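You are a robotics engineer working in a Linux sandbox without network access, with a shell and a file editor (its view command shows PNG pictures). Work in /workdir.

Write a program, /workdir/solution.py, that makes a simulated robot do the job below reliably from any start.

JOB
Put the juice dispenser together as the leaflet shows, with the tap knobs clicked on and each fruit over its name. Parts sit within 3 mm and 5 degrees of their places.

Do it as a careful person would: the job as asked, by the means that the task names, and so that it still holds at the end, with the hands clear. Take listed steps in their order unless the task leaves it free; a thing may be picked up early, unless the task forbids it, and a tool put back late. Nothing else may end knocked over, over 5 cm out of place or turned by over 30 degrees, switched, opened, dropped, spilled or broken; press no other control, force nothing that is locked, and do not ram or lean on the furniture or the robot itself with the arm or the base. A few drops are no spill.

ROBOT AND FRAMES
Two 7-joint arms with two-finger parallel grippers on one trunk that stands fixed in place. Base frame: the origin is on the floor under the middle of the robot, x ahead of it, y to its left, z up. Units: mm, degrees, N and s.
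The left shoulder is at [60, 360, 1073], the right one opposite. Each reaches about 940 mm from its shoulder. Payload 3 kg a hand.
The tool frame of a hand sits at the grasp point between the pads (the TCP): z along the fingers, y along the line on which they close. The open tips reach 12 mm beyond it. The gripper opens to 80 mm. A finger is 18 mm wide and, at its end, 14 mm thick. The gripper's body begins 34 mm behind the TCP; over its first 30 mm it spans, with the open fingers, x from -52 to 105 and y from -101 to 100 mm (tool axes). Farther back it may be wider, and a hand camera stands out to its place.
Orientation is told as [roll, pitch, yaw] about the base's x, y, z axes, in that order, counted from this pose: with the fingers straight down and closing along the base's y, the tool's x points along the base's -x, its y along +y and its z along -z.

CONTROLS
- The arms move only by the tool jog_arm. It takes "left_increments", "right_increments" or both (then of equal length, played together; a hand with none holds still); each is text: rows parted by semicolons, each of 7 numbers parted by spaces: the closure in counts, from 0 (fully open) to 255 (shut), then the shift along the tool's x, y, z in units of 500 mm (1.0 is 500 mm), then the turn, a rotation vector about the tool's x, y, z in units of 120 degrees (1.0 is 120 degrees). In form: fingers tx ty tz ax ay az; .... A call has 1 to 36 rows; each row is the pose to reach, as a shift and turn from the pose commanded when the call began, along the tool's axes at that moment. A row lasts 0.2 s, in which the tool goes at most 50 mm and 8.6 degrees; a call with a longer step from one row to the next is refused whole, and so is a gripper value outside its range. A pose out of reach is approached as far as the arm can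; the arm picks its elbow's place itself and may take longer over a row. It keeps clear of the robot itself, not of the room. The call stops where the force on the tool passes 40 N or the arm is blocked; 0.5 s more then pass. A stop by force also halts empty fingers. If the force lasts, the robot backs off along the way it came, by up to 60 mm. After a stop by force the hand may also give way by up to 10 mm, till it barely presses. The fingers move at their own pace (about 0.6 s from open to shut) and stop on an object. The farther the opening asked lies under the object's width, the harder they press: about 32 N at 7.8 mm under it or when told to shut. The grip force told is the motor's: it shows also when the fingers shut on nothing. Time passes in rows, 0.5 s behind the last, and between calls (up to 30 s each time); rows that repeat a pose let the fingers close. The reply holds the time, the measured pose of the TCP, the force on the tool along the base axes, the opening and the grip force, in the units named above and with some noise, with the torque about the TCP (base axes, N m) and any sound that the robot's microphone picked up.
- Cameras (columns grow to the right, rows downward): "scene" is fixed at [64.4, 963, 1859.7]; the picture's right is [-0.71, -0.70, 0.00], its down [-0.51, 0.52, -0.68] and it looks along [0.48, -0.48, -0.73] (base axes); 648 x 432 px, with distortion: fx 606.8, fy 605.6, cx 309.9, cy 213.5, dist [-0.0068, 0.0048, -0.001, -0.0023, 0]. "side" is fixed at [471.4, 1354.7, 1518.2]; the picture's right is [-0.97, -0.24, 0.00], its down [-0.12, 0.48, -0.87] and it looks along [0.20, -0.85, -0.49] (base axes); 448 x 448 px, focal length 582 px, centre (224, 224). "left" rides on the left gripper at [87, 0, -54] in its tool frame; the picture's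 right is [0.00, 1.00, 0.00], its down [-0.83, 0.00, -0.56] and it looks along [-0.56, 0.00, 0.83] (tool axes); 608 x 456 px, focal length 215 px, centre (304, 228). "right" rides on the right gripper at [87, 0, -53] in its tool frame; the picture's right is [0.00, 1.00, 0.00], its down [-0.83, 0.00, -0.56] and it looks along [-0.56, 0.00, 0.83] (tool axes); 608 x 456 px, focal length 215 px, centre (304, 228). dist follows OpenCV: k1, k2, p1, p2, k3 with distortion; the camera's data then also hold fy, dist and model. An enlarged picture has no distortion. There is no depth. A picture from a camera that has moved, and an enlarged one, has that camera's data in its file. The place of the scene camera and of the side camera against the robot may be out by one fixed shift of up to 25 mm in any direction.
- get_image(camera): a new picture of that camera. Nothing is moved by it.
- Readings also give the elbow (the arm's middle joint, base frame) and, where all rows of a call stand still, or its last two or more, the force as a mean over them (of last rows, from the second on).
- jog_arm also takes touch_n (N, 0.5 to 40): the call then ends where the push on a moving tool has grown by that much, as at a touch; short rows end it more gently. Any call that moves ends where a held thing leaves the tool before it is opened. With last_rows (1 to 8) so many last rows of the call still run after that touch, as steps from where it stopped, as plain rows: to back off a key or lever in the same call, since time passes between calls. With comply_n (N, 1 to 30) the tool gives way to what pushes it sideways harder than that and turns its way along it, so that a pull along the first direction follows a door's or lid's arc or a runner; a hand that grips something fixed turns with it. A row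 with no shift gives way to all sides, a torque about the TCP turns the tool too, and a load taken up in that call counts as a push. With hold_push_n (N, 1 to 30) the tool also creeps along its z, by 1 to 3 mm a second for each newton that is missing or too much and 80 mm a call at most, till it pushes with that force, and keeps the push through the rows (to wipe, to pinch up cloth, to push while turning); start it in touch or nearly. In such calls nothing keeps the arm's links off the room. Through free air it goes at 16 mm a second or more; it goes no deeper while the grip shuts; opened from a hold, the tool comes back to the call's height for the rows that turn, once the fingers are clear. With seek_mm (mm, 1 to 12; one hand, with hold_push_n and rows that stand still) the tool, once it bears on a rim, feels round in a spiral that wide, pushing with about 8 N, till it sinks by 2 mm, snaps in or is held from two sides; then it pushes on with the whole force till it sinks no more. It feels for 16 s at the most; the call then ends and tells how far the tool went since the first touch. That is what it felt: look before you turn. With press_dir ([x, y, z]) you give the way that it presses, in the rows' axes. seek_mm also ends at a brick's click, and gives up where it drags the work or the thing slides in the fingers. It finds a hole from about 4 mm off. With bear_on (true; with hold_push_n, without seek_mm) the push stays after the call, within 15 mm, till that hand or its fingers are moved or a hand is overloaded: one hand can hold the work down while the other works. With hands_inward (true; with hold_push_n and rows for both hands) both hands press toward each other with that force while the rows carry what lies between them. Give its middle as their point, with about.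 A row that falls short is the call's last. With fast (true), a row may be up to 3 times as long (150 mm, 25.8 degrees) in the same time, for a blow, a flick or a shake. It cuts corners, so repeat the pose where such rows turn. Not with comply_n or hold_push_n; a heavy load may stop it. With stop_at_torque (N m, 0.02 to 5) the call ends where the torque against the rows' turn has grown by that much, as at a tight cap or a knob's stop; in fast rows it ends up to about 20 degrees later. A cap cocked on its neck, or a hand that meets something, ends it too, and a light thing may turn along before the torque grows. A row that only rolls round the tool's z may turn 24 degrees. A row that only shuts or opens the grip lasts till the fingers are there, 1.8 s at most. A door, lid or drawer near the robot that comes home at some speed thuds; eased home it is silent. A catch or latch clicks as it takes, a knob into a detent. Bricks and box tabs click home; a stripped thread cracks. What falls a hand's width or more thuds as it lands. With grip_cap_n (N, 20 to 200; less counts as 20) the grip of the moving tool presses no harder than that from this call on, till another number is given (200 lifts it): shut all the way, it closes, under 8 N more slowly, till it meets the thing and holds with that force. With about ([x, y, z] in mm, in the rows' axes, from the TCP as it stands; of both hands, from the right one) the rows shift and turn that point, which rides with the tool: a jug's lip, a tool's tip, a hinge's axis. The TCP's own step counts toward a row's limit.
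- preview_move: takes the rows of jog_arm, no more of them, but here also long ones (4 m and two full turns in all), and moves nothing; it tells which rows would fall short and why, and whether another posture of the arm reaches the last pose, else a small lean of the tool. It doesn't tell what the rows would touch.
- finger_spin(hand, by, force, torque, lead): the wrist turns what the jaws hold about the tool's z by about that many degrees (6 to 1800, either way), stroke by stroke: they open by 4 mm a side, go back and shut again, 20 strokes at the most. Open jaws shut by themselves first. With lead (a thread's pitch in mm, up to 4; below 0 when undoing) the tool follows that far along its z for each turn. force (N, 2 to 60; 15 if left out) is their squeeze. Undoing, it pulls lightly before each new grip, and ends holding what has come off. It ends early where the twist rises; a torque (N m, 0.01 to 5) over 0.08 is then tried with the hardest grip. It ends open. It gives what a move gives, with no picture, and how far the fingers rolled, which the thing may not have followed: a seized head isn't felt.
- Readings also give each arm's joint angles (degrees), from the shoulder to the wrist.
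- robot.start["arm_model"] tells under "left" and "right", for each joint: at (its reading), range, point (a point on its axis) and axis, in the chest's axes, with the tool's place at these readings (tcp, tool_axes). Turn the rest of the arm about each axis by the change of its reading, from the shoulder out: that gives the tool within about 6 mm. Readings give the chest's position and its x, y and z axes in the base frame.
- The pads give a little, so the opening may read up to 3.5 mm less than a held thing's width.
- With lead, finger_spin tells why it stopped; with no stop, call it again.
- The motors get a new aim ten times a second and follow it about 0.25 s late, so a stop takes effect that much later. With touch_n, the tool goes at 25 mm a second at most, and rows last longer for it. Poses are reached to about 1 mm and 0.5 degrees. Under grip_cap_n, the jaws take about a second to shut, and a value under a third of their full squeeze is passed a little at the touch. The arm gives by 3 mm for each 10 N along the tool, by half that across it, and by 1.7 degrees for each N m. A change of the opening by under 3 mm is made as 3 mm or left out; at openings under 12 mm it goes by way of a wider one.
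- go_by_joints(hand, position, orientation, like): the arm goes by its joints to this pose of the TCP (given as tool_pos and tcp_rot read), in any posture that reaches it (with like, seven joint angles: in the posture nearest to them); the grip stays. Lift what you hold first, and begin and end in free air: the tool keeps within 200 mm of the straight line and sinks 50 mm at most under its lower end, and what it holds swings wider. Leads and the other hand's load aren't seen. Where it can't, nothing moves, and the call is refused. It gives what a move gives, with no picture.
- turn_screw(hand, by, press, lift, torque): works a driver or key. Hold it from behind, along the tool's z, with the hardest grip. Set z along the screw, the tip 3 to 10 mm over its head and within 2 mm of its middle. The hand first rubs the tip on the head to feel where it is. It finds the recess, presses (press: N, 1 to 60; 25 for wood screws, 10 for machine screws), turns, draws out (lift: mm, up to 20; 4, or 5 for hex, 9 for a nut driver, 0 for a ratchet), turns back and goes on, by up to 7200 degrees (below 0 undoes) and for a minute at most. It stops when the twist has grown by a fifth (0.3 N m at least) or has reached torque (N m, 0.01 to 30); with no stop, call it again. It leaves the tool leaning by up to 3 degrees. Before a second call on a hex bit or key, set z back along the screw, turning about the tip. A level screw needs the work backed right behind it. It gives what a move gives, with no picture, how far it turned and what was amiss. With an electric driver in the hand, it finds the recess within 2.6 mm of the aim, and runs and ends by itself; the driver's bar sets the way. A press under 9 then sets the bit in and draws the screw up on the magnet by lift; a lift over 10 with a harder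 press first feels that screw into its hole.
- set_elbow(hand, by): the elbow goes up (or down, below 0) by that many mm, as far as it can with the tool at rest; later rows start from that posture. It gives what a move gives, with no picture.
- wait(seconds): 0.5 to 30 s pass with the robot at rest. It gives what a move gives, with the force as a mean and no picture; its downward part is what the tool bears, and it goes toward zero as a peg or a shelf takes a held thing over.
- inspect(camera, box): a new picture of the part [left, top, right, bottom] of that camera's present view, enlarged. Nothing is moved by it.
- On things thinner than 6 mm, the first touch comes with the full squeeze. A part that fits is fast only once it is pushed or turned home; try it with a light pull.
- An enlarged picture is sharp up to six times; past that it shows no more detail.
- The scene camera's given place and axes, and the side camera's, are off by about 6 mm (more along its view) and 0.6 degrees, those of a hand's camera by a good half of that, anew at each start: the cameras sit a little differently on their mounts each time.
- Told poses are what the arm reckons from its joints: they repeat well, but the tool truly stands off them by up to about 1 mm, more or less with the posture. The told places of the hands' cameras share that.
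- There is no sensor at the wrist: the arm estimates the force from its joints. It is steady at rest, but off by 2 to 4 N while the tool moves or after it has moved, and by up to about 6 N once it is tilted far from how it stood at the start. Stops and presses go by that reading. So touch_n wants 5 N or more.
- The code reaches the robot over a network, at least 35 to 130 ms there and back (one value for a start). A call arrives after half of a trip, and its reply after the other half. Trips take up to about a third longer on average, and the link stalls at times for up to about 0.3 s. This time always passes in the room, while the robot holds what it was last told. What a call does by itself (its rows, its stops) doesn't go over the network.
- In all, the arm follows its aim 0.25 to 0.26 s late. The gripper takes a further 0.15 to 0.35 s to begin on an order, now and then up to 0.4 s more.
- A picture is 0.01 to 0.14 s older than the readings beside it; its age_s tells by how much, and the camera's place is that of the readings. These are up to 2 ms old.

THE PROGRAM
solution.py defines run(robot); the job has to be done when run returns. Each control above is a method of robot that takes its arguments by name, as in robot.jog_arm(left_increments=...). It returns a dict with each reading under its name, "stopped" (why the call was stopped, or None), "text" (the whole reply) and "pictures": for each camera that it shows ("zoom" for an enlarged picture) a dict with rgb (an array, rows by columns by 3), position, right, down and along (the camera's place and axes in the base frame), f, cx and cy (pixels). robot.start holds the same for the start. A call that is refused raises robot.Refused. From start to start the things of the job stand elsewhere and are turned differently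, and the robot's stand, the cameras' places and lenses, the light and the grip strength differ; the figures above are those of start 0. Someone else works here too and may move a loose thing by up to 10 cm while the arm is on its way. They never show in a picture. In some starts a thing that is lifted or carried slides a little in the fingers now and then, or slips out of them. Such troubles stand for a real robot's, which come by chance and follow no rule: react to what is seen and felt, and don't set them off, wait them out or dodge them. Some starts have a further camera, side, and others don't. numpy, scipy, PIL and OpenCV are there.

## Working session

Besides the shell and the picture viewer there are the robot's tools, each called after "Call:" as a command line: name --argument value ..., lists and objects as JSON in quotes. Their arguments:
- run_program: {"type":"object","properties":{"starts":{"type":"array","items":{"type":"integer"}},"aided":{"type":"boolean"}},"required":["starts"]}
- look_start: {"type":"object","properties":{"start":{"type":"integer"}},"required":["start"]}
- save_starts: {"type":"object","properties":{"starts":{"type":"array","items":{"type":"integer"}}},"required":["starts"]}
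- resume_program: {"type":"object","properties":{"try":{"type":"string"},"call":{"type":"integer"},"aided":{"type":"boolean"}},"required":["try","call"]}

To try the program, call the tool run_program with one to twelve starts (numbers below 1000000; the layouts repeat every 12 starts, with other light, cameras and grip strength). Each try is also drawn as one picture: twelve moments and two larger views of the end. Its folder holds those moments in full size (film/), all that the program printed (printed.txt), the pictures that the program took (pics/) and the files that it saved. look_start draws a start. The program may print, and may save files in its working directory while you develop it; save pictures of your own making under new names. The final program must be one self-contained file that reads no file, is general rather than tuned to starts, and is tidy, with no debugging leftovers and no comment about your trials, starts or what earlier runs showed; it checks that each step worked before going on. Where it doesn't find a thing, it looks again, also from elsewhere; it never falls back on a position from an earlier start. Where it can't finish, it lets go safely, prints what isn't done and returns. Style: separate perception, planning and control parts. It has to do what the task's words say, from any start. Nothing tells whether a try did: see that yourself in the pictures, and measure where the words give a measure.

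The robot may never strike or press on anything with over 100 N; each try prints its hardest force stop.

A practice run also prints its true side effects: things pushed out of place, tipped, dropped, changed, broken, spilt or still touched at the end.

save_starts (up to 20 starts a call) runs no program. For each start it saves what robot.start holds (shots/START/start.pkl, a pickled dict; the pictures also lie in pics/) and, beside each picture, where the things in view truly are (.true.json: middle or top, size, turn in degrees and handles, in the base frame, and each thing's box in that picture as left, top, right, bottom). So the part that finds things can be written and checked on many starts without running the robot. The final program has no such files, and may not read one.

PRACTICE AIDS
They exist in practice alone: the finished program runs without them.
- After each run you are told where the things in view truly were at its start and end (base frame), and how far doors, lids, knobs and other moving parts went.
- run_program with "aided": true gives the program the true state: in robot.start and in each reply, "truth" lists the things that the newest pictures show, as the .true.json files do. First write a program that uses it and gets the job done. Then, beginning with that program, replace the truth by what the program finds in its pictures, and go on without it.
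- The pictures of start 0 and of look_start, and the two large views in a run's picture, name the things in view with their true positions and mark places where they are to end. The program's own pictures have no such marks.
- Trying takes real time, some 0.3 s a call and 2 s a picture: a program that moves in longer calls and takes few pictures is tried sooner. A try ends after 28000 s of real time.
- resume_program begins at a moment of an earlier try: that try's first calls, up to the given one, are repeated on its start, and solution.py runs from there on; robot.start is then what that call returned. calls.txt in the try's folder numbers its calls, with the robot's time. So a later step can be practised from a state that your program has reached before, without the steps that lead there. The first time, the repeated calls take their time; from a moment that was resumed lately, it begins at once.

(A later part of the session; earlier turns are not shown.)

```bash
cd /workdir; cat dev/src/40_finding.py
```

```text
# ======================================================================================
# Perception: calibration and finding things
# ======================================================================================


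def blobs(mask, count):
    """Centres of the largest patches of a mask."""
    closed = cv2.morphologyEx(mask.astype(np.uint8), cv2.MORPH_CLOSE, np.ones((3, 3), np.uint8))
    contours, _ = cv2.findContours(closed, cv2.RETR_EXTERNAL, cv2.CHAIN_APPROX_SIMPLE)
    moments = sorted((cv2.moments(cv2.convexHull(c)) for c in contours), key=lambda m: -m["m00"])
    return [np.array([m["m10"], m["m01"]]) / m["m00"] for m in moments[:count] if m["m00"] > 30]


def fit_base(view, guess):
    pose = scan(view, BASE.shape, guess, [20, 20, 0, 0, 0, 0])
    for reach in (8, 2):
        pose = fit([view], BASE.shape, pose, [20, 20, 20, 1, 1, 3], reach)
    return pose, Outline(view, BASE.shape, pose).support()


def find_base(view):
    """The base's pose and the side (+1: left) of its mango label, or None; found by its two labels."""
    for mango, lime in itertools.product(blobs(view.mask("orange"), 2), blobs(view.mask("green"), 2)):
        ends = view.on_level([mango, lime], view.eye[2] - 1) - view.eye
        ends *= 2 * STATION / np.linalg.norm(ends[0] - ends[1])
        inward = np.cross(ends[0] - ends[1], UP)
        side = int(np.sign(inward @ ends[0]))
        axes = turn("z", azimuth(side * inward))
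        origin = view.eye + ends.mean(0) - axes @ [LABEL_MIDDLE[0], 0, LABEL_MIDDLE[1]]
        pose, support = fit_base(view, make_pose(origin, axes))
        if support > 0.55:
            return make_pose(pose[:3, 3], turn("z", azimuth(pose[:3, 0]))), side
    return None


def calibrate(camera, base_views, pad_views, guess):
    """Set a camera's mount and grey from views of the base and of its own pads; give the base's pose."""
    fits = [(view, *fit_base(view, guess)) for view in base_views]
    sightings = [(view.tool, inverse(view.pose) @ pose) for view, pose, support in fits if support > 0.55]
    if len(sightings) < 3:
        return None
    frame = guess @ make_pose(BASE.shape.middle)
    noise = np.r_[[0.4] * 3, [np.radians(0.1)] * 3]

    def solve(freedom):
        start = camera.mount

        def unpack(x):
            return nudged(start, x[:6], np.eye(4)), nudged(guess, np.r_[x[6:9], 0, 0, x[9]], frame)

        def errors(x):
            mount, base = unpack(x)
            misses = [difference(tool @ mount @ seen, base, frame) / noise for tool, seen in sightings]
            return np.r_[np.ravel(misses), x[:3] / freedom]

        camera.mount, base = unpack(least_squares(errors, np.zeros(10), x_scale="jac").x)
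        return base

    solve(freedom=10.0)
    tool = pad_views[0].tool
    for reach in (3, 1):
        pads = fit(pad_views, PADS, tool, [3, 3, 3, 0, 0, 0], reach, frame=tool)
        camera.mount = shifted(camera.mount, -to_local(tool, pads[:3, 3]))
    if min(Outline(view, PADS, view.tool).support() for view in pad_views) < 0.6:
        return None
    base = solve(freedom=0.01)
    sole = to_world(base, lattice(np.linspace(-150, -100, 6), np.linspace(-25, 25, 6), [6]))
    camera.grey = np.median(sample(base_views[0].rgb, [base_views[0].project(sole)])[0], axis=0)
    return base


@lru_cache(maxsize=None)
def probes(kind):
    """A few points in the body of a thing, at which its colour is looked for."""
    points = []
    for solid in kind.shape.solids:
        inner = lattice(*np.linspace(solid.low, solid.high, 24)[1:-1].T)
        depth = -solid.distance(inner)
        inner = inner[(depth > min(1.5, 0.6 * depth.max())) & (inner[:, 2] > kind.stand)]
        count = max(60 // len(kind.shape.solids), 6)
        points.append(np.random.default_rng(0).choice(inner, count))
    return np.vstack(points)


def likeness(view, kind, pose, blockers):
    """How well (0 to 1) a thing at this pose agrees with the picture, and how much of it is in sight."""
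    points = to_world(pose, probes(kind))
    points = points[view.covers(view.project(points)) & ~view.hidden(points, blockers)]
    if len(points) < 5:
        return 0.0, 0.0
    colour = sample(view.mask(kind.colour), [view.project(points)]).mean()
    outline = Outline(view, kind.shape, pose, blockers)
    return outline.support() * min(1.0, colour / (0.2 if kind is PISTON and tilt(pose) > 20 else 0.55)), outline.shown


def settle(view, kind, guess, blockers, reach):
    """The pose near a guess at which a resting thing shows in the picture."""
    turnable = Outline(view, TAP, guess, blockers).shown > 0.6 if kind is BOWL else kind.period > 0
    turnable |= 20 < tilt(guess) < 170
    frame = make_pose(to_world(guess, [0, 0, kind.shape.middle[2]]))
    starts = [scan(view, shape, guess, [reach, reach, 0, 0, 0, 14 * turnable], blockers, frame)
              for shape in ([kind.shape, GRID_FRAME] if kind is GRID else [kind.shape])]
    poses = [fit([view], kind.shape, pose, [5, 5, 0, 0, 0, 10 * turnable], 2, blockers) for pose in [*starts, guess]]
    return max(poses, key=lambda pose: Outline(view, kind.shape, pose, blockers).support())


def centred(grip, hold):
    """A part's pose in the tool frame once the closing jaws have pushed it to their middle."""
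    aside = to_world(grip, [0, 0, hold.tip + PAD_HALF_WIDTH])[1]
    return grip if hold.rough else shifted(grip, [0, np.sign(aside) * hold.aside - aside, 0])


def find_in_hand(view, load, width):
    """The held part's pose in the tool frame, or None; it can slide and turn between the pads."""
    shape, frame = load.kind.shape, view.tool @ make_pose([0, 0, PAD_MIDDLE])
    if load.kind.soft:
        shape = Squashed(shape, load.grip[1, :3], width / load.hold.width)
    peg_hidden = load.kind in FRUITS and shape.hides(-UP[None], to_local(load.grip, view.camera.mount[:3, 3]), 0)[0]
    swing, best, best_support = 0 if peg_hidden else 20, None, 0.15
    for across, along, pivot in ((0, 0.5, 0), (0, 10, swing), (8, 10, swing)):
        pose = scan(view, shape, view.tool @ load.grip, [across, 0, along, 0, pivot, 0], frame=frame)
        pose = fit([view], shape, pose, [0.1 + across / 4, 0.1, 2, 0.2, 0.3 + pivot / 5, 0.2], 1.5, frame=frame)
        support = Outline(view, shape, pose).support()
        log("    hand", round(support, 2), brief(inverse(view.tool) @ pose, load.grip))  # DEV
        if support > best_support + 0.1:
            best, best_support = inverse(view.tool) @ pose, support
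    return best


def blank_out(mask, view, things, glass=False):
    """Clear a mask where the hand or these things show; their glass counts only if asked for."""
    for shape, pose in [(jaws_shape(view.opening), view.tool), *((thing.kind.shape, thing.pose) for thing in things)]:
        for solid in shape.solids:
            if solid.opaque or glass:
                pixels = np.clip(view.project(to_world(pose, solid.skin(15))), -2e4, 2e4)
                cv2.fillConvexPoly(mask, cv2.convexHull(pixels.round().astype(np.int32)), 0)
    return mask


def free_mask(view, kind, things):
    """Pixels of a thing's colour that are not accounted for by the hand or by known things."""
    rivals = [thing for thing in things if kind.colour not in VIVID or thing.kind is kind]
    return blank_out(view.mask(kind.colour), view, rivals, glass=kind.colour == "white")


def colour_seeds(view, kind, rest, mask, count):
    """Poses at which a thing resting that way would cover a patch of its colour."""
    middle = to_world(rest, kind.shape.middle)
    scale = view.focal / max(view.eye[2] - middle[2], 100.0)
    around = cv2.blur(mask, (int(1.6 * kind.shape.span * scale) | 1,) * 2)
    step = max(1, int(scale * max(2.0, kind.shape.span / 30)))
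    pixels = np.argwhere(around[::step, ::step] > 0.03)[:, ::-1] * step
    places = view.on_level(pixels, middle[2])
    near = np.linalg.norm(places - view.eye, axis=1) < 600
    pixels, places = pixels[near][:32000], places[near][:32000]
    if not len(pixels):
        return []
    period = kind.period if abs(rest[2, 2]) > 0.99 else 360
    turns = [make_pose(axes=turn("z", yaw)) @ shifted(rest, -middle) for yaw in np.arange(0, max(period, 1), 12)]
    cover = np.array([sample(mask, view.project(places[:, None] + to_world(pose, probes(kind)))).mean(1)
                      for pose in turns])
    merit = np.where(cover.max(0) > 0.4, cover.max(0) - 0.7 * around[pixels[:, 1], pixels[:, 0]], 0)
    seeds = []
    while len(seeds) < count and merit.max() > 0.25:
        best = merit.argmax()
        seeds.append(shifted(turns[cover[:, best].argmax()], places[best]))
        merit[np.linalg.norm(places - places[best], axis=1) < 0.5 * kind.shape.span] = 0
    return seeds


def circle_centres(view, radius, level, count):
    """The likeliest centres of level circles of this radius and height, by the votes of all edges."""
    pixels = np.argwhere(np.linalg.norm(view.grain, axis=2) > 0.3)[:, ::-1]
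    angles = np.radians(azimuth(view.grain[pixels[:, 1], pixels[:, 0]].T)) / 2
    points = view.on_level(pixels, level)
    along = unit(view.on_level(pixels + np.c_[-np.sin(angles), np.cos(angles)], level) - points)
    spokes, bins = radius * np.cross(along, UP), np.arange(-450, 451, 3)
    votes = np.histogram2d(*(np.vstack([points + spokes, points - spokes]) - view.eye).T[:2], bins)[0]
    votes = cv2.GaussianBlur(votes, (0, 0), 1.5) - cv2.GaussianBlur(votes, (0, 0), 5)
    peaks = sorted(np.argwhere(votes == cv2.dilate(votes, np.ones((9, 9)))), key=lambda peak: -votes[tuple(peak)])
    return [view.eye[:2] + bins[peak] + 1.5 for peak in peaks[:count]]


def bowl_seeds(view, table):
    """Poses at which a rim shows, each turned to where a tap shows beside it."""
    seeds = []
    for centre in circle_centres(view, 59.3, table + 123.3, 4):
        turns = [make_pose([*centre, table], turn("z", yaw)) for yaw in range(0, 360, 30)]
        turns = [scan(view, TAP, pose, [4, 0, 0, 0, 0, 16], frame=pose) for pose in turns]
        outlines = [Outline(view, TAP, fit([view], TAP, pose, [2, 2, 0, 0, 0, 0], 2)) for pose in turns]
        seeds += [pose for pose, outline in zip(turns, outlines) if outline.support() * outline.shown > 0.6]
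    return seeds


class Sketches:
    """Coarse pictures of a thing in all attitudes to the line of sight: its edges, and its body against its surround."""

    CELLS, RANGE, STEP = 30, 350.0, 15

    def __init__(self, kind):
        self.kind, shape = kind, kind.shape
        self.cell = 2 * np.linalg.norm(shape.skin(3) - shape.middle, axis=1).max() / (self.CELLS - 5)
        attitudes, sketches = [], []
        for lean in range(90 if kind.two_way else 0, 181, self.STEP):
            spins = max(round(kind.period / self.STEP * np.sin(np.radians(lean))), 1)
            for axes in turn("zy", lattice(np.arange(spins) * kind.period / spins, [lean])):
                pose = make_pose(self.RANGE * UP - axes @ shape.middle, axes)
                rows = shape.outline(to_local(pose, np.zeros(3)), self.cell / 2)
                for roll in turn("z", np.arange(0, 360, self.STEP)[:, None]):
                    attitudes.append(roll @ axes)
                    sketches.append(self.draw(make_pose(axes=roll) @ pose, rows))
        self.attitudes, self.sketches = np.array(attitudes), np.array(sketches, np.float32)

    def draw(self, pose, rows):
        def cells(points):
            points = to_world(pose, points)
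            return points[:, :2] / points[:, 2:] * self.RANGE / self.cell + self.CELLS / 2

        sketch = np.zeros((self.CELLS, self.CELLS, 3))
        places = cells(rows[:, :3])
        angles = 2 * np.radians(azimuth((cells(rows[:, :3] + 0.05 * rows[:, 3:6]) - places).T) + 90)
        grain = (0.2 + 0.3 * rows[:, 6:]) * np.c_[np.cos(angles), np.sin(angles), 0 * angles]
        np.add.at(sketch, tuple(places.astype(int).T), grain)
        sketch /= np.maximum(np.linalg.norm(sketch, axis=2, keepdims=True), 1)
        sketch /= 0.7 * self.CELLS * np.linalg.norm(cv2.GaussianBlur(sketch, (0, 0), 1.0))
        body = np.zeros((self.CELLS, self.CELLS))
        body[tuple(cells(self.kind.shape.skin(0.8 * self.cell)).astype(int).T)] = 1
        surround = cv2.dilate(body, np.ones((5, 5))) - body
        sketch[..., 2] = (0.3 if self.kind.colour in PALE else 0.8) * (body / body.sum() - surround / surround.sum())
        return sketch.ravel()

    def features(self, view, things, scale):
        """Edge directions that no known thing accounts for, and the sought colour, as one image.

        A pale thing stands out by its white where there are such edges, or where nothing known stands.
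        """
        grain, blur = blank_out(view.grain.copy(), view, []), 0.75 * self.cell * scale
        for thing in things:
            outline = Outline(view, thing.kind.shape, thing.pose, [(BASE.shape, things[0].pose)])
            strokes = outline.pixels[:, None] + outline.normals[:, None, ::-1] * [[4, -4], [-4, 4]]
            cv2.polylines(grain, strokes.round().astype(np.int32), False, (0, 0), int(3 + 2 * scale))
        if self.kind.colour in PALE:
            busy = np.minimum(4 * cv2.GaussianBlur(np.linalg.norm(grain, axis=2), (0, 0), blur), 2)
            colour = view.mask("white") * np.maximum(busy, blank_out(np.full_like(busy, 0.7), view, things, glass=True))
        else:
            colour = blank_out(view.mask(self.kind.colour), view, [thing for thing in things if thing.kind is self.kind])
        grain = cv2.GaussianBlur(grain, (0, 0), blur)
        return np.dstack([grain / (np.linalg.norm(grain, axis=2, keepdims=True) + 0.2), colour])

    def match(self, view, features, points):
        """The merit of each attitude with the middle at each point, and the axes of the sight line to each point."""
        sights = unit(points - view.eye)
        downs = unit(np.cross(sights, view.pose[:3, 0]))
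        frames = np.stack([np.cross(downs, sights), downs, sights], 1)
        offsets = self.cell * (lattice(*[np.arange(self.CELLS) + 0.5] * 2) - self.CELLS / 2)
        merits = []
        for some in np.array_split(np.arange(len(points)), len(points) // 500 + 1):
            patches = sample(features, view.project(points[some, None] + offsets @ frames[some, :2]))
            merits.append(patches.reshape(len(some), -1) @ self.sketches.T)
        return np.vstack(merits), frames

    def suspects(self, view, surface, things, count):
        """The likeliest places for a fallen thing's middle, over the points of the surface on which it may lie."""
        shape, scale = self.kind.shape, view.scale(surface.mean(0))
        features = self.features(view, things, scale)
        signs = cv2.blur(np.abs(features), (int(shape.span * scale) | 1,) * 2)
        signs = (signs[..., 2] > 0.06) & (signs[..., :2].sum(2) > 0.1)
        points = surface + UP * (min(shape.high - shape.low) + shape.span) / 5
        depths = to_local(things[0].pose, points)[:, 0]
        points = points[view.covers(view.project(points)) & (depths > TABLE_FRONT) & (depths < TABLE_BACK)]
        points = points[signs[tuple(view.project(points).round().astype(int).T[::-1])]]
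        points = points[~view.hidden(points, [(BASE.shape, things[0].pose)])]
        merits = self.match(view, features, points)[0].max(1) if len(points) else np.zeros(1)
        suspects = []
        while len(suspects) < count and merits.max() > 0.15:
            log("  suspect", round(merits.max(), 2), np.round(points[merits.argmax()]))  # DEV
            self.last = getattr(self, "last", []) + [round(float(merits.max()), 2)]  # DEV
            suspects.append(points[merits.argmax()])
            asides = np.linalg.norm(np.cross(points - view.eye, unit(suspects[-1] - view.eye)), axis=1)
            merits[asides < 0.75 * shape.span] = 0
        return suspects

    def poses(self, view, middle, things, count):
        """A few unlike poses near a point at which the thing agrees best with the picture."""
        ticks = self.cell * np.arange(-6, 7)
        points = middle + lattice(ticks, ticks) @ view.pose[:3, :2].T
        points = np.vstack([view.eye + share * (points - view.eye) for share in (0.92, 1, 1.08)])
        merits, frames = self.match(view, self.features(view, things, view.scale(middle)), points)
        places, merits, poses = merits.argmax(0), merits.max(0), []
        for _ in range(count):
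            best = merits.argmax()
            axes = frames[places[best]].T @ self.attitudes[best]
            poses.append(make_pose(points[places[best]] - axes @ self.kind.shape.middle, axes))
            merits -= 0.08 * (self.attitudes[:, :, 2] @ self.attitudes[best, :, 2] > 0.9)
            merits[best] = -np.inf
        return poses


def fit_fallen(views, kind, guesses, blockers):
    """Draw rough poses from the first view onto the edges of both; give those that agree with both, best first."""
    shape, rated = kind.shape, []
    for pose in guesses:
        middle = to_world(pose, shape.middle)
        sight = make_pose(middle, Rotation.align_vectors([middle - views[0].eye], [UP])[0].as_matrix())
        pose = scan(views[1], shape, pose, [0, 0, 20 + shape.span / 3, 0, 0, 0], blockers, sight)
        for reach in (2 + shape.span / 12, 1 + shape.span / 30, 1):
            pose = fit(views, shape, pose, [5, 5, 5, 8, 8, 8], reach, blockers)
        outlines = [Outline(view, shape, pose, blockers) for view in views]
        rated.append((sum((outline.hits() - 0.2 - 0.2 * outline.outer).sum() for outline in outlines), pose))
    return [pose for _, pose in sorted(rated, key=lambda rating: -rating[0])]


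class Scene:
    """What stands where. The base sets the table's level and the places of the parts.

    A part is astray from when the jaws close on it until it is seen at rest again.
    """

    FOUND = {BEARING: 0.8, PADDLE: 0.56}

    def __init__(self, base_pose):
        self.base = base_pose
        self.table = base_pose[2, 3]
        self.things = [Thing(BASE, base_pose, fixed=True)]
        self.astray = None

    def seat(self, kind, station):
        return self.base @ make_pose(np.add(kind.seat, [0, station * STATION, 0]))

    def of(self, kind):
        return [thing for thing in self.things if thing.kind is kind]

    def loose(self, kind):
        return [thing for thing in self.of(kind) if not thing.fixed]

    def missing(self):
        return [kind for kind in SEARCH_ORDER if len(self.of(kind)) + (kind is self.astray) < kind.count]

    def blockers(self, near, but=None):
        return [(thing.kind.shape, thing.pose) for thing in self.things if thing is not but
                and np.linalg.norm(thing.middle[:2] - near[:2]) < 60 + thing.kind.shape.span]

    def track(self, view, thing, reach):
        """Bring a thing's pose up to date; False if the picture shows that it has gone."""
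        kind, blockers = thing.kind, self.blockers(thing.middle, thing)
        pose = settle(view, kind, thing.pose, blockers, reach)
        log("    likeness", kind.name, np.round(likeness(view, kind, pose, blockers), 2), brief(pose, thing.pose))  # DEV
        if likeness(view, kind, pose, blockers)[0] < 0.42 and Outline(view, kind.shape, pose, blockers).support() < 0.55:
            return False
        thing.pose = pose
        return True

    def forget(self, thing):
        self.things.remove(thing)
        if thing.fallen:
            self.astray = thing.kind

    def regain(self, thing):
        self.things.append(thing)
        self.astray = None

    def refresh(self, view, search=True):
        """Check the loose things in a picture and look for missing ones; True if any has moved."""
        moved = False
        for thing in [thing for thing in self.things if not thing.fixed]:
            before, blockers = thing.pose, self.blockers(thing.middle, thing)
            blockers += [(BOWL_HULL, bowl.pose) for bowl in self.of(BOWL) if bowl is not thing]
            if view.scale(thing.middle) < 1 or Outline(view, thing.kind.shape, before, blockers).shown < 0.7:
                continue
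            if not self.track(view, thing, 5):
                log("  gone", thing.kind.name, thing.middle)  # DEV
                self.forget(thing)
                moved = True
            elif np.linalg.norm(thing.pose[:3, 3] - before[:3, 3]) < 4:
                thing.pose = before
        for kind in self.missing() if search or moved else ():
            thing = self.search(view, kind, self.seeds(view, kind))
            if thing:
                self.things.append(thing)
        return moved

    def carrier_offset(self, view, kind, seat, held):
        """How far the part that bears a seat stands off its place, as a mean of what is seen and expected."""
        carrier = min(self.of(CARRIERS[kind]), key=lambda thing: np.linalg.norm(thing.middle - seat[:3, 3]))
        blockers = self.blockers(seat[:3, 3], carrier) + [held]
        pose = fit([view], carrier.kind.shape, carrier.pose, [1.5, 1.5, 0, 0, 0, 0], 2.5, blockers)
        return 0.7 * (pose[:3, 3] - carrier.pose[:3, 3])

    def gap(self, view, kind, seat):
        """How far above its seat a part shows, or None if it does not show there."""
        blockers = self.blockers(seat[:3, 3])
        give = 0.3 if kind.tight else 2
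        poses = [fit([view], kind.shape, shifted(seat, gap * UP), [give, give, 1, 2, 2, 0], 2, blockers)
                 for gap in range(0, kind.entry + 4 if kind.tight else 1, 4)]
        poses.append(settle(view, kind, seat, blockers, 1 + give))
        gaps = np.array([pose[2, 3] - seat[2, 3] for pose in poses]) * (kind.tight > 0)
        supports = np.array([Outline(view, kind.shape, pose, blockers).support() for pose in poses])
        log("  seat", np.round(gaps, 1), np.round(supports, 2))  # DEV
        merits = supports - 0.1 * (gaps > 3)
        return gaps[merits.argmax()] if merits.max() > 0.48 else None

    def holes(self, kind):
        """The poses at which a part of this kind can stand in a block."""
        return [block.pose @ make_pose([x, 0, kind.stand]) for block in self.of(BLOCK) for x in (-22, 22) if kind.stand]

    def seeds(self, view, kind):
        """Rough poses at which a thing of this kind may stand."""
        if kind is BOWL:
            return bowl_seeds(view, self.table)
        rest = make_pose((self.table + kind.stand) * UP)
        return self.holes(kind) + colour_seeds(view, kind, rest, free_mask(view, kind, self.things), 4)

    def search(self, view, kind, seeds):
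        """The thing of this kind that shows best near one of the seeds, if one shows well."""
        best, best_merit = None, self.FOUND.get(kind, 0.62)
        for seed in seeds:
            blockers = self.blockers(seed[:3, 3])
            if Outline(view, kind.shape, seed, blockers).shown < 0.35:
                continue
            thing = Thing(kind, settle(view, kind, seed, blockers, 4 + kind.shape.span / 12))
            merit, shown = likeness(view, kind, thing.pose, blockers)
            merit *= min(1.0, shown / (0.4 if kind.stand else 0.65))
            if merit > best_merit and not self.overlaps(thing):
                best, best_merit = thing, merit
        if best:  # DEV
            log("  found", kind.name, round(best_merit, 2), np.round(best.middle), round(tilt(best.pose)), truth_error(kind, best.pose))  # DEV
        return best

    def clearance(self, points):
        """How far points lie from the table and from all that stands on it."""
        gaps = [shape.distance(to_local(pose, points)) for shape, pose in self.blockers(points.mean(0))]
        return np.min([points[:, 2] - self.table, *gaps], axis=0)

    def borne(self, shape, pose):
        """The pose raised or lowered a little until something bears it; None if it floats or cuts into things."""
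        points = to_world(pose, shape.skin(2))
        points = points[self.clearance(points) < 8]
        if not len(points):
            return None
        lifts = np.arange(4, -5, -0.5)
        gaps = np.array([self.clearance(points + lift * UP).min() for lift in lifts])
        if gaps[0] < -3 or gaps.min() > 2:
            return None
        touching = lifts[gaps < min(gaps[0], 0) - 0.1]
        return shifted(pose, (touching[0] + 0.3) * UP) if len(touching) else pose

    def find_fallen(self, views, sketches, middle):
        """How well two views agree with the astray part near a point, however it lies, and its pose."""
        kind, blockers = sketches.kind, self.blockers(middle)
        for pose in fit_fallen(views, kind, sketches.poses(views[0], middle, self.things, 14), blockers)[:4]:
            merit = min(alike * min(2.5 * shown, 1) for alike, shown in (likeness(view, kind, pose, blockers) for view in views))
            log("    fallen", round(merit, 2), np.round(to_world(pose, kind.shape.middle)), round(tilt(pose)), truth_error(kind, pose))  # DEV
            pose = self.borne(kind.shape, pose) if merit > 0.45 else None
            if pose is not None:
                return merit, pose
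        return 0.0, None

    def overlaps(self, thing):
        """Whether a thing would stand in the room that another one takes up."""
        for other in self.things:
            middle = to_local(other.pose, thing.middle)
            in_block = BLOCK in (other.kind, thing.kind) and (other.kind.stand or thing.kind.stand)
            if not in_block and other.kind.shape.distance(middle[None])[0] < 15 \
                    and np.all((middle > other.kind.shape.low) & (middle < other.kind.shape.high)):
                return True
        return False
```

```bash
cd /workdir; cat dev/src/50_planning.py
```

```text
# ======================================================================================
# Planning. A stance is the tool's x, y, z, heading, lean and roll: the camera lies toward the
# heading, and the fingers lean that way. The heading is not wrapped, as the wrist has stops.
# ======================================================================================

FLIP = np.diag([1.0, -1.0, -1.0])
LEANS = (-40, -30, -20, -10, 0, 12, 22, 30, 38, 44, 50, 58, 64)
HEADING_STEP = 15
PLAY_COSTS = ((7.0, 0.0), (4.0, 1.0))
SURVEY_SPOTS = [[(55, 340), (-110, 340)], [(-110, 500), (55, 480), (-130, 220), (80, 220), (-130, 60)],
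                [(0, 60), (230, 300), (230, 80)]]
FARTHEST_LOOKOUT, SEARCH_HEIGHT = 80, 440
STOPOVER_AREA = lattice(np.arange(-170, 41, 15), np.arange(210, 461, 15), [0])
UPPER_ARM, FOREARM, FOREARM_KINK = 326.6, 392.8, 12.1
EASY_STRETCH, FULL_STRETCH = 660.0, 708.0
REST_JOINTS = [-25, 15, 0, 98, 0, 66]


def shoulder(side):
    return np.array([60.0, 360.0 * side, 1073.0])


def tool_pose(stance):
    return make_pose(stance[:3], turn("ZYX", [stance[3], -stance[4], stance[5]]) @ FLIP)


def stance_of(pose, side):
    heading, pitch, roll = Rotation.from_matrix(pose[:3, :3] @ FLIP).as_euler("ZYX", degrees=True)
    midway = azimuth(pose[:3, 3] - shoulder(side)) + 135 * side
    return np.r_[pose[:3, 3], midway + wrap(heading - midway), -pitch, roll]


def raised(stance, height):
    return stance + [0, 0, height, 0, 0, 0]


def wrist_of(pose, side):
    """Where the wrist joint is, and the way from the last link's axis to it."""
    along = pose[:3, 2]
    link = pose[:3, 3] - 207 * along
    way = unit(np.cross(along, np.cross(shoulder(side) - link, along)))
    return link + 88 * way, way


def stretch(stance, side):
    return np.linalg.norm(wrist_of(tool_pose(stance), side)[0] - shoulder(side))


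def strain(stance, side):
    """How awkward a stance is for an arm; infinite if it is out of reach."""
    pose = tool_pose(stance)
    wrist, way = wrist_of(pose, side)
    outward = wrist - shoulder(side)
    length = np.linalg.norm(outward)
    if length > FULL_STRETCH or abs(stance[4]) > 65 or abs(stance[5]) > 25:
        return np.inf
    heading = side * (stance[3] - azimuth(stance[:3] - shoulder(side)))
    twist = abs(heading - 135 + wrap(side * azimuth(way @ pose[:3, :3]) - heading + 180))
    droop = np.degrees(np.arccos((length ** 2 + FOREARM ** 2 - UPPER_ARM ** 2) / (2 * length * FOREARM)))
    bend = angle_between(pose[:3, 2], outward) - droop - FOREARM_KINK
    swing = 90 - angle_between(np.cross(pose[:3, 2], outward), UP)
    if twist > 153 or bend < -24:
        return np.inf
    excesses = [(length - EASY_STRETCH) / 25, (twist - 138) / 12, (5 - bend) / 15,
                abs(swing) / (16 + max(bend, 0) / 2), abs(stance[5]) / 10]
    return (np.maximum(excesses, 0) ** 2).sum()


def drawn_in(stance, side, limit):
    """The stance moved toward the shoulder until the arm is stretched no farther than the limit."""
    stance = np.array(stance, float)
    while stretch(stance, side) > limit:
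        stance[:2] += 5 * unit(shoulder(side)[:2] - stance[:2])
    return stance


def lookout(eye, heading, lean, side):
    """The stance that puts the hand's camera at the eye point, or as near to it as is easy."""
    stance = np.r_[0, 0, 0, heading, lean, 0]
    return drawn_in(np.r_[eye - to_world(tool_pose(stance), NOMINAL_MOUNT[:3, 3]), stance[3:]], side, 690)


def viewpoints(base, spot):
    """Three points high over a spot, on its side away from the dispenser."""
    x, y, _ = to_local(base, spot)
    away = base[:3, :3] @ unit(np.array([x - 75, y - np.clip(y, -110, 110), 0]))
    return [spot + SEARCH_HEIGHT * UP + reach * turn("z", angle) @ away for reach, angle in ((40, 0), (150, 55), (150, -55))]


def rest_stance(stance, side):
    return np.array([650, 635 * side, 1080, side * np.clip(side * stance[3], 45, 200), 0, 0])


@lru_cache(maxsize=None)
def hand_points(opening):
    return np.vstack([solid.skin(4 if solid.high[2] > -30 else 7 if solid.high[2] > -65 else 14)
                      for solid in hand_shape(opening).solids])


class Relief:
    """The heights of all that stands on the table: what a hand must clear on its way up and down."""

    CELL, CELLS = 1.5, 1100
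    ROOM_COSTS = ((18, 0.0), (10, 0.4), (6, 1.2), (3, 3.0), (1, 7.0))
    TRAVEL_COSTS = ((24, 0), (12, 30), (6, 70))
    HEADROOM, WRIST_RADIUS = 16, 66

    def __init__(self, scene, without=()):
        self.corner = scene.base[:2, 3] - self.CELL * self.CELLS / 2
        self.heights = np.full((self.CELLS, self.CELLS), scene.table, np.float32)
        for thing in scene.things:
            if thing not in without:
                points = to_world(thing.pose, thing.kind.shape.skin(1.4))
                np.maximum.at(self.heights, self.cells(points), points[:, 2])
        self.maps = {}

    def cells(self, points):
        return tuple(np.clip((points[:, :2] - self.corner) / self.CELL + 0.5, 0, self.CELLS - 1).astype(int).T)

    def widened(self, room):
        """The greatest height within room mm of each cell."""
        if room not in self.maps:
            disc = cv2.getStructuringElement(cv2.MORPH_ELLIPSE, (2 * round(room / self.CELL) + 1,) * 2)
            self.maps[room] = cv2.dilate(self.heights, disc)
        return self.maps[room]

    def surface(self, spot, spacing, overhang):
        """Points around a spot over which a thing may lie, if its middle can overhang its support that far."""
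        points = spot + lattice(*[np.arange(-280, 280, spacing)] * 2, [0])
        low, high = (self.widened(room)[self.cells(points)] for room in (0, overhang))
        return np.vstack([np.c_[points[:, :2], low], np.c_[points[:, :2], high][high > low + 20]])

    def depth(self, points, room):
        """How far the points must rise to clear everything within room mm beside them."""
        return (self.widened(room)[self.cells(points)] - points[:, 2]).max()

    def wrist_depth(self, pose, side):
        return self.depth(wrist_of(pose, side)[0][None], self.WRIST_RADIUS) + self.WRIST_RADIUS

    def crowding(self, pose, opening):
        """The cost of a tight passage straight down to this tool pose; infinite if there is none."""
        local = hand_points(opening)
        points, body = to_world(pose, local), local[:, 2:] < -20
        for room, cost in self.ROOM_COSTS:
            if self.depth(points - UP * body * min(room - 1, 5), room) < 0.3:
                return cost
        return np.inf

    def roomiest(self, spots, level):
        """A spot, toward the middle of those given, that lies well away from all that rises above a level."""
        room = self.CELL * cv2.distanceTransform((self.heights < level + 1).astype(np.uint8), cv2.DIST_L2, 5)
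        merits = np.minimum(room[self.cells(spots)], 110) - 0.2 * np.linalg.norm(spots - spots.mean(0), axis=1)
        return spots[merits.argmax()]

    def route(self, start, end, side, load=None):
        """Stances that take a hand up, across and down again; a load is kept low where there is room."""
        points = np.vstack([hand_points(FULL_OPENING), hand_points(20)])
        if load:
            points = np.vstack([hand_points(load.hold.opening(4)), to_world(load.grip, load.kind.shape.skin(6))])
        count = int(max(np.linalg.norm(end[:2] - start[:2]) / 24, np.linalg.norm(end[3:] - start[3:]) / 7.5)) + 1
        limit = max(685, stretch(start, side), stretch(end, side))
        stances = np.array([drawn_in(stance, side, limit) for stance in np.linspace(start, end, 3 * count + 1)])
        swept = [to_world(tool_pose(stance), points) for stance in stances]
        options = []
        for room, cost in self.TRAVEL_COSTS if load else self.TRAVEL_COSTS[:1]:
            levels = stances[:, 2] + [self.depth(places, room) + self.HEADROOM for places in swept]
            levels = np.maximum(maximum_filter1d(levels, 7)[::3], min(start[2], end[2]) if load else stances[::3, 2])
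            levels[[0, -1]] = np.maximum(levels[[0, -1]], [start[2], end[2]])
            levels = np.minimum(np.maximum.accumulate(levels), np.maximum.accumulate(levels[::-1])[::-1])
            options.append((levels.max() + cost, levels))
        stances[::3, 2] = min(options, key=lambda option: option[0])[1]
        return [*stances[::3], end]


def jaws_at(pads, axes, width, floor):
    """The tool pose that has the middle of its pads at a point, or as near to it as the floor allows."""
    lowest = floor + 1.5 + np.abs(axes[2]) @ [PAD_HALF_WIDTH, width / 2 + 20, PAD_HALF_WIDTH]
    return make_pose([*pads[:2], max(pads[2], lowest)] - PAD_MIDDLE * axes[:, 2], axes)


def leaning(closing):
    """The tool's axes at each lean, for jaws that close along this direction."""
    ahead = unit(np.cross(UP, closing))
    return np.column_stack([ahead, closing, np.cross(ahead, closing)]) @ turn("y", np.array(LEANS)[:, None])


def grasps(kind, pose, hold):
    """Tool poses at which the jaws, closing about level, can take a thing that rests at this pose."""
    floor = kind.shape.heights(pose).min()
    if hold.spin is None:
        level = np.cross(pose[:3, 2], UP) @ pose[:3, :3] if tilt(pose) > 1 else [0, 1]
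        spins = azimuth(level) + np.arange(0, 360, 180 if tilt(pose) % 160 > 20 else kind.period % 360 or HEADING_STEP)
    else:
        spins = hold.spin + np.array([0, 180])
    offsets = set(itertools.product((hold.aside, -hold.aside), (hold.along, -hold.along)))
    for frame in (pose @ make_pose(axes=turn("z", spin)) for spin in spins):
        for axes, offset in itertools.product(leaning(frame[:3, 0]), offsets) if abs(frame[2, 0]) < 0.25 else ():
            pads = to_world(frame, [*offset, hold.tip + PAD_HALF_WIDTH * np.abs(pose[:3, 2] @ axes).sum()])
            yield jaws_at(pads, axes, hold.width, floor)


def snatches(shape, pose):
    """Rough holds with their tool poses, wherever level jaws meet two opposed spots near the top of a thing."""
    points = to_world(pose, shape.skin(1 + shape.span / 80))
    reach = 4 + shape.span / 3.5
    for yaw, ahead in itertools.product(range(0, 180, HEADING_STEP), np.linspace(-reach, reach, 5)):
        frame = make_pose(points.mean(0), turn("z", yaw)) @ make_pose([ahead, 0, 0])
        strip = to_local(frame, points)
        strip = strip[np.abs(strip[:, 0]) < PAD_HALF_WIDTH]
        if len(strip) < 20:
            continue
        strip = strip[strip[:, 2] > strip[:, 2].max() - 24]
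        low, high = strip[:, 1].min(), strip[:, 1].max()
        near, far = strip[strip[:, 1] < low + 0.8, ::2], strip[strip[:, 1] > high - 0.8, ::2]
        skew = np.linalg.norm(near[:, None] - far, axis=2).min() / max(high - low, 1)
        off_pad, height = (near.mean(0) + far.mean(0)) / 2
        if 2 < high - low < FULL_OPENING - 8 and skew < 0.55 and abs(off_pad) < 6.5:
            hold = Hold(round(high - low), 0, cost=4 + 4 * skew + abs(ahead) / 12, rough=True)
            pads = to_world(frame, [0, (low + high) / 2, height + 1])
            for axes in (*leaning(frame[:3, 1]), *leaning(-frame[:3, 1])):
                yield hold, jaws_at(pads, axes, hold.width, points[:, 2].min())


def placings(kind, grip, pose):
    """Tool poses that bring a part, held at the pose grip in the tool frame, to a pose or its like."""
    start = 0 if kind.period else 90 - azimuth(grip[1, :3])
    spins = turn("z", start + np.arange(0, 360, kind.period or HEADING_STEP)[:, None])
    tool = inverse(grip)
    heights = pose[2, :3] @ spins @ tool[:3, :3]
    for spin in spins[(np.abs(heights[:, 1]) < 0.25) & (heights[:, 2] < -0.1)]:
        yield pose @ make_pose(axes=spin) @ tool


def set_downs(kind, grip, pose):
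    """Tool poses at which a part can be let go to come to rest at a pose, each with the angle that it rocks back by."""
    shape, floor = kind.shape, kind.shape.heights(pose).min()
    for tool, angle in itertools.product(placings(kind, grip, pose), (0, 12, -12, 24, -24, 36, -36)):
        rocked, farther = (shape.resting(tool @ make_pose(axes=turn("y", angle * k)) @ grip, floor) for k in (1, 2))
        release = rocked @ inverse(grip)
        if to_world(farther, shape.middle)[2] >= to_world(rocked, shape.middle)[2] and release[2, 2] < -0.4:
            yield release, abs(angle)


def sidestep(pose, hold):
    """How far from their place the fingers must come down to get at the wall of a toppled part."""
    return np.r_[30 * pose[:2, 2] * (hold.aside > 0 and tilt(pose) > 45), 0]


def corner_first(tool, kind, seat):
    """Tool poses that lead a box into a loose, sharp-edged socket: by a corner, then a side, then all of it.

    The tool pose given is the one at the seat. Sideways strokes push the socket into line on the way.
    """
    corner = seat @ make_pose(kind.shape.low + kind.entry * UP)
    steps = [(2.5, 2.5, 4, 7, -4.5), (2.5, 2.5, -3, 7, -4.5), (-1.5, 2.5, -3, 7, -4.5), (-1.5, 2.5, -3, 7, 0),
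             (2.5, 2.5, -3, 7, 0), (1.5, -2, -3, 7, 0), (1.5, -1.7, -4, 0, 0), (0, 0, -5, 0, 0)]
    return [nudged(shifted(tool, kind.entry * UP), np.r_[step[:3], np.radians(step[3:]), 0], corner) for step in steps]


@dataclass(order=True)
class Access:
    """A stance at a part, how far the jaws may open there, and how awkward it is."""

    cost: float
    stance: np.ndarray = field(compare=False)
    opening: float = field(compare=False)

    def plus(self, cost):
        return replace(self, cost=self.cost + cost)


@dataclass(eq=False)
class Goal:
    """A pose to bring a part to: its seat, or a stopover with the cost of the onward way."""

    pose: np.ndarray
    onward: float = 0


@dataclass
class Move:
    """A way to take a part, held at the pose grip in the tool frame, to a goal."""

    side: int
    hold: Hold
    grip: np.ndarray
    pick: Access
    goal: Goal
    place: Access

    @property
    def cost(self):
        crossing = max(-self.side * self.pick.stance[1], -self.side * self.place.stance[1], 0) / 80
        return self.hold.cost + self.pick.cost + self.place.cost + self.goal.onward + crossing

    def is_like(self, other):
        change = np.abs(self.pick.stance - other.pick.stance)
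        return self.side == other.side and self.hold == other.hold and np.all(change < [25, 25, 25, 20, 15, 15])


def pose_key(pose):
    return *np.round(pose[:3, 3] + 0.01), *np.round(pose[:3, :2] * 50 + 0.01).ravel()


def handiest(options, stance):
    """The least awkward access for a hand that comes from this stance, or None."""
    return min((option.plus(((option.stance[3] - stance[3]) / 110) ** 2) for option in options
                if option.cost < np.inf), default=None)


class Planner:
    """Chooses how to take one thing and how to put it down."""

    FAIR_COST, STOPOVER_COST = 15.0, 4.0

    def __init__(self, scene, kind, without=()):
        self.scene, self.kind, self.relief = scene, kind, Relief(scene, without)
        self.rated, self.placed = {}, {}

    def access(self, pose, side, hold):
        """Rate a tool pose together with the way down to it."""
        key = side, hold.width, pose_key(pose)
        if key not in self.rated:
            stance, options = stance_of(pose, side), []
            cost = max(strain(stance, side), strain(raised(stance, 110), side))
            sunk = max(self.relief.wrist_depth(pose, side), 0)
            for play, extra in PLAY_COSTS if cost < np.inf and sunk < 15 else ():
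                opening = hold.opening(play)
                options.append(Access(cost + sunk / 3 + extra + self.relief.crowding(pose, opening), stance, opening))
            self.rated[key] = min(options, default=Access(np.inf, stance, 0))
        return self.rated[key]

    def twisting(self, pose, side, hold, seat):
        """Rate a tool pose at a seat together with the twist that the part gets there."""
        options = [self.access(spun(pose, seat[:3, 3], way * self.kind.twist), side, hold) for way in (0, 1, -1)]
        return replace(options[0], cost=np.mean([option.cost for option in options]))

    def picks(self, pose, rough=False):
        """The ways to take the thing at a pose, each as side, hold, grip and access."""
        kind, shape, poses, picks = self.kind, self.kind.shape, [pose], []
        if kind.two_way and tilt(pose) > 45:
            poses.append(nudged(pose, [0, 0, 0, 0, np.pi, 0], pose @ make_pose(shape.middle)))
        if rough:
            options = [(pose, hold, tool) for hold, tool in snatches(shape, pose)]
        else:
            options = [(pose, hold, tool) for pose in poses for hold in kind.holds for tool in grasps(kind, pose, hold)]
        for (pose, hold, tool), side in itertools.product(options, (1, -1)):
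            pick = self.access(tool, side, hold)
            pick = replace(pick, cost=max(pick, self.access(shifted(tool, sidestep(pose, hold)), side, hold)).cost)
            if pick.cost < np.inf:
                hand = to_world(tool, hand_points(pick.opening))
                if all(shape.distance(to_local(pose, hand + lift * UP)).min() > 2.5 for lift in range(0, 1 + 30 * rough, 10)):
                    picks.append((side, hold, inverse(tool) @ pose, pick.plus(((pick.stance[4] - kind.lean) / 40) ** 2)))
        return sorted(picks, key=lambda pick: pick[1].cost + pick[3].cost)[:16 if rough else None]

    def places(self, side, hold, grip, goal):
        """The accesses at which a hand with this grip can leave the thing at a goal."""
        key = side, hold, pose_key(grip), goal
        if key not in self.placed:
            if goal.onward:
                options = [self.access(tool, side, hold).plus(angle / 8)
                           for tool, angle in set_downs(self.kind, grip, goal.pose)
                           if not sidestep(goal.pose, hold).any()]
            else:
                options = [self.twisting(tool, side, hold, goal.pose) for tool in placings(self.kind, grip, goal.pose)]
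            self.placed[key] = [option for option in options if option.cost < np.inf]
        return self.placed[key]

    def moves(self, picks, goals):
        """The ways on from these picks to one of the goals, best first."""
        moves = [Move(side, hold, grip, pick, goal, handiest(self.places(side, hold, grip, goal), pick.stance))
                 for side, hold, grip, pick in picks for goal in goals if goal.onward or not hold.rough]
        return sorted((move for move in moves if move.place), key=lambda move: move.cost)

    def stopovers(self, rests):
        """These rests at a free spot on either side, squared to the arm, where the thing can be taken anew."""
        for side in (1, -1):
            spot = self.relief.roomiest(to_world(self.scene.base, STOPOVER_AREA * [1, side, 1]), self.scene.table)
            for rest, yaw in itertools.product(rests, range(0, 360, 90)):
                yield make_pose(spot, turn("z", azimuth(spot - shoulder(side)) + yaw)) @ rest

    def removals(self, pose, picks):
        """The moves that take the thing, as it lies, to a free spot."""
        shape = self.kind.shape
        rest = shape.resting(shifted(pose, -to_world(pose, shape.middle)), 0)
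        return self.moves(picks, [Goal(stop, self.FAIR_COST) for stop in self.stopovers([rest])])

    def plan(self, pose, seat):
        """The first moves of the ways from a pose to the seat, best first; stopovers serve to turn a part over."""
        picks, goals = self.picks(pose), [Goal(seat)]
        moves = self.moves(picks, goals)
        if moves and moves[0].cost < self.FAIR_COST:
            return moves
        picks += self.picks(pose, rough=True)
        stops = [(stop, self.picks(stop)) for stop in self.stopovers(self.kind.rests) if picks]
        for level in (2, 3, 4):
            onward = [(stop, self.moves(picks_there, goals)) for stop, picks_there in stops]
            goals[1:] = [Goal(stop, ways[0].cost + self.STOPOVER_COST) for stop, ways in onward if ways]
            moves = self.moves(picks, goals)
            if moves and moves[0].cost < level * self.FAIR_COST:
                break
        return moves or self.removals(pose, picks)


def hindrances(scene, thing):
    """The loose neighbours that keep the hands from a thing; first those whose removal would be enough."""
    def distance(other):
        return other.kind.shape.distance(to_local(other.pose, [thing.middle]))[0]

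    def freed_by(others):
        planner = Planner(scene, thing.kind, [thing, *others])
        return bool(planner.picks(thing.pose) or planner.picks(thing.pose, rough=True))

    near = [other for other in scene.things if other is not thing and not other.fixed and other.kind.holds
            and (other.fallen or not other.kind.stand) and distance(other) < 120]
    return sorted(near, key=lambda other: (not freed_by([other]), distance(other))) if freed_by(near) else []
```

```bash
cd /workdir; cat dev/src/60_control.py dev/src/90_dev.py
```

```text
# ======================================================================================
# Control
# ======================================================================================


class Trouble(Exception):
    """A step did not work; the job takes stock and tries it again."""


class Stuck(Exception):
    """The job cannot be finished."""


class Arm:
    """One arm with its gripper and camera. The correction takes its told poses into the scene's frame."""

    ZERO_AXES = np.diag([-1.0, 1.0, -1.0])
    STIFFNESS = 1.7
    ROWS_PER_CALL = 22

    def __init__(self, robot, name, side):
        self.robot, self.name, self.side = robot, name, side
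        self.camera, self.correction = Camera(), np.eye(4)
        self.opening, self.load = FULL_OPENING, None
        self.read(robot.start)
        self.aim = self.pose

    def read(self, reply):
        axes = turn("xyz", reply[f"{self.name}_tcp_rot"]) @ self.ZERO_AXES
        self.told = make_pose(reply[f"{self.name}_tool_pos"], axes)
        self.force = np.array(reply[f"{self.name}_ft_force"], float)
        self.width, self.joints = reply[f"{self.name}_width"], reply[f"{self.name}_joint angles"]

    @property
    def pose(self):
        return self.correction @ self.told

    @property
    def stance(self):
        return stance_of(self.pose, self.side)

    @property
    def load_pose(self):
        return self.pose @ self.load.grip

    @property
    def contorted(self):
        return abs(self.joints[2]) > 60 or abs(self.joints[4]) > 110

    def rows(self, poses, origin):
        steps = [difference(pose, origin, origin) for pose in poses]
        for before, step in zip(steps, steps[1:]):
            if np.linalg.norm(step[3:] - before[3:]) > np.pi:
                step[3:] -= 2 * np.pi * unit(step[3:])
        closure = 255 * (1 - self.opening / FULL_OPENING)
        rows = [np.r_[closure, step[:3] / 500, np.degrees(step[3:]) / 120] for step in steps]
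        return {f"{self.name}_increments": ";".join(" ".join(f"{x:.6f}" for x in row) for row in rows)}

    def jog(self, poses, **options):
        """Play one row for each pose; give the reply."""
        reply = self.robot.jog_arm(**self.rows(poses, self.aim), **options)
        self.read(reply)
        self.aim = self.pose if reply["stopped"] else poses[-1]
        if "left the tool" in (reply["stopped"] or ""):
            self.load = None
            raise Trouble("it slipped out of the fingers")
        return reply

    def can_follow(self, *legs):
        """Whether the arm keeps within its reach along these lists of stances."""
        stances = [stance for leg in legs for stance in leg[::-(len(leg) // 16 + 1)][::-1]]
        return "fall short" not in self.robot.preview_move(**self.rows(map(tool_pose, stances), self.pose))["text"]

    def untwist(self):
        """At the resting place, undo a swing of the elbow or a flip of the wrist."""
        if max(abs(self.joints[2]), abs(self.joints[4])) > 35:
            log("  untwist", np.round(self.joints))  # DEV
            angles = Rotation.from_matrix(self.told[:3, :3] @ self.ZERO_AXES).as_euler("xyz", degrees=True)
            plain = [*REST_JOINTS, float(self.side * self.stance[3] + REST_JOINTS[0] - 180)]
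            self.read(self.robot.go_by_joints(hand=self.name, position=self.told[:3, 3].tolist(),
                                              orientation=angles.tolist(), like=plain))
            self.aim = self.pose
            log("  ->", np.round(self.joints))  # DEV

    def follow(self, stances, pace=40):
        """Move through free air by way of the stances, at up to pace mm a row."""
        path = [self.stance]
        path[0][3] = stances[0][3] + wrap(path[0][3] - stances[0][3])
        for stance in stances:
            change = np.abs(stance - path[-1])
            count = int(max(np.linalg.norm(change[:3]) / pace, (np.hypot(*change[3:5]) + change[5]) / 7.8)) + 1
            path.extend(np.linspace(path[-1], stance, count + 1)[1:])
        self.aim = self.pose
        for first in range(1, len(path), self.ROWS_PER_CALL):
            stopped = self.jog([tool_pose(stance) for stance in path[first:first + self.ROWS_PER_CALL]])["stopped"]
            if stopped:
                raise Trouble(f"the {self.name} arm was stopped: {stopped}")
            if np.linalg.norm(difference(self.pose, self.aim, self.aim) / [8, 8, 8, 0.1, 0.1, 0.1]) > 1:
                self.aim = self.pose
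                raise Trouble(f"the {self.name} arm does not reach there")

    def go(self, stance, pace=25):
        """Move straight to a stance and take out what the arm falls short of it."""
        for _ in range(3):
            miss = difference(self.pose, tool_pose(stance), self.pose)
            if np.linalg.norm(miss[:3]) < 0.45 and np.linalg.norm(miss[3:]) < np.radians(0.3):
                return
            self.follow([stance, stance], pace)
        if np.linalg.norm(self.stance[:3] - stance[:3]) > 2.5:
            raise Trouble(f"the {self.name} arm does not reach there")

    def shift(self, offset, pace, **options):
        """Move the aim by an offset, keeping whatever push the tool already has."""
        count = int(np.linalg.norm(offset) / pace) + 1
        shares = [*np.arange(1, count + 1) / count, 1, 1]
        return self.jog([shifted(self.aim, share * np.asarray(offset)) for share in shares], **options)

    def wriggle(self, drop, angle):
        """Lower the aim while twisting the load to and fro about the vertical."""
        shares = np.linspace(0, 1, 4 * int(angle // 8) + 5)[1:]
        angles = np.interp(shares, [0, 0.25, 0.75, 1], [0, angle, -angle, 0])
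        rows = [shifted(spun(self.aim, self.load_pose[:3, 3], a), -s * drop * UP) for s, a in zip(shares, angles)]
        return self.jog(rows + rows[-1:])

    def feel_along(self, poses):
        """Move slowly through the poses, resting at each; False if the tool meets something."""
        rows = []
        for start, end in zip([self.aim, *poses], poses):
            rows += [nudged(start, share * difference(end, start, start), start) for share in (0.35, 0.7, 1, 1)]
        return not self.jog(rows, touch_n=9)["stopped"]

    def lower(self, level, pace=5):
        """Go down to a level, or until the tool touches something; give the height that is left."""
        self.shift((level - self.aim[2, 3]) * UP, pace, touch_n=7)
        return self.pose[2, 3] - level

    def press(self, level, beyond, force, at_rest):
        """Push the load down to a level and a little beyond, up to a force; True if something snapped.

        Twisting it while it is short of the level lets a tight part slide under a lighter push.
        """
        last_gap = np.inf
        for _ in range(40):
            push, gap = self.force[2] - at_rest, self.pose[2, 3] - level
            log("    push", np.round(self.pose[:3, 3], 1), np.round(self.force - at_rest * UP), self.width)  # DEV
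            twist = self.load.kind.twist if gap > 1.5 else 0
            if gap < -beyond or (push >= force - 2 and (not twist or gap > last_gap - 0.4)):
                break
            drop = np.clip(min((force - push) / self.STIFFNESS, gap + beyond + 1), 0, 5)
            reply, last_gap = self.wriggle(drop, twist), gap
            if "snap" in reply["text"] or "click" in reply["text"]:
                return True
            if reply["stopped"]:
                break
        return False

    def relax(self):
        """Take the push off the tool where it stands."""
        self.shift(self.pose[:3, 3] - self.aim[:3, 3], 8)

    def set_jaws(self, opening):
        """Open or close the jaws; a soft part that gives way is wrongly told to have left them."""
        self.opening = opening
        for _ in range(3):
            with contextlib.suppress(Trouble):
                self.jog([self.aim] * 3)
                break

    def look(self, points=None):
        """A view from the hand's camera: all of it, or enlarged around the points."""
        if points is None:
            picture = self.robot.get_image(camera=self.name)["pictures"][self.name]
        else:
            box = zoom_box(to_local(self.pose @ self.camera.mount, points))
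            picture = self.robot.inspect(camera=self.name, box=box)["pictures"]["zoom"]
        view = View(picture, self.camera, self.told[:3, 3], self.width)
        view.tool = self.correction @ view.tool
        note_view(view)  # DEV
        return view
import pickle, time
np.set_printoptions(precision=2, suppress=True, linewidth=190)
REC = None


def log(*a):
    if REC:
        print(f"{REC.t:6.0f}", *a, file=REC.file)


def brief(pose, ref):
    d = difference(pose, ref, make_pose(ref[:3, 3]))
    return "d" + str(np.round(d[:3], 1)) + " r" + str(np.round(np.degrees(d[3:]), 1))


def truth_error(kind, pose, fresh=None):
    """truth minus pose"""
    key = {"lime": "topper", "mango": "topper"}.get(kind.name, kind.name.split()[-1])
    pts = to_world(pose, kind.shape.skin(3.))
    mid = to_world(pose, kind.shape.middle)
    c = [t for t in (REC and REC.truth or []) if t["name"].endswith(key)]
    if not c:
        return ""
    t = min(c, key=lambda t: np.linalg.norm(np.array(t["centre"]) - mid))
    if np.linalg.norm(np.array(t["centre"])[:2] - mid[:2]) > 120 and key in ("topper", "piston"):
        return ""
    return f"| truth {np.round(np.r_[t['centre'][:2] - mid[:2], t['foot_top_z'][0] - pts[:, 2].min()], 1)} tilt {t['tilt']} yaw {t['yaw']}"


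def note_view(view):
    if not REC:
        return
    j = REC.job
    d = dict(tool=view.tool, mount=view.camera.mount, grey=view.camera.grey, opening=view.opening, picture=REC.picture,
             things=[(t.kind.name, t.pose, t.fixed) for t in j.scene.things] if j.scene else [],
             held=next(((a.load.kind.name, a.load.grip) for a in j.arms.values() if a.load), None), truth=REC.truth)
    pickle.dump(d, REC.views)
    REC.views.flush()
    log("  #", REC.count)
    REC.count += 1


class Recorder:
    def __init__(self, robot):
        global REC
        REC = self
        self.robot, self.start, self.Refused = robot, robot.start, robot.Refused
        self.file = open("log.txt", "w", buffering=1)
        self.views = open("views.pkl", "wb")
        self.t, self.count, self.truth = 0, 0, None

    def __getattr__(self, name):
        def call(**kw):
            r = getattr(self.robot, name)(**kw)
            self.t = r.get("time", self.t)
            self.truth = r.get("truth") or self.truth
            for k, p in (r.get("pictures") or {}).items():
                self.picture = dict(p, rgb=cv2.imencode(".png", p["rgb"])[1])
            if name == "jog_arm":
                extra = [l for l in r["text"].split("\n") if not l.startswith(("left_", "right_", "chest", "time", "stops so", "left joints", "right joints"))]
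                if extra or r["stopped"]:
                    log("    !", str(r["stopped"])[:100], str(extra)[:200])
            if name == "preview_move" and "fall short" in r["text"]:
                log("    preview:", r["text"][:260].replace("\n", " "))
            return r
        return call
```

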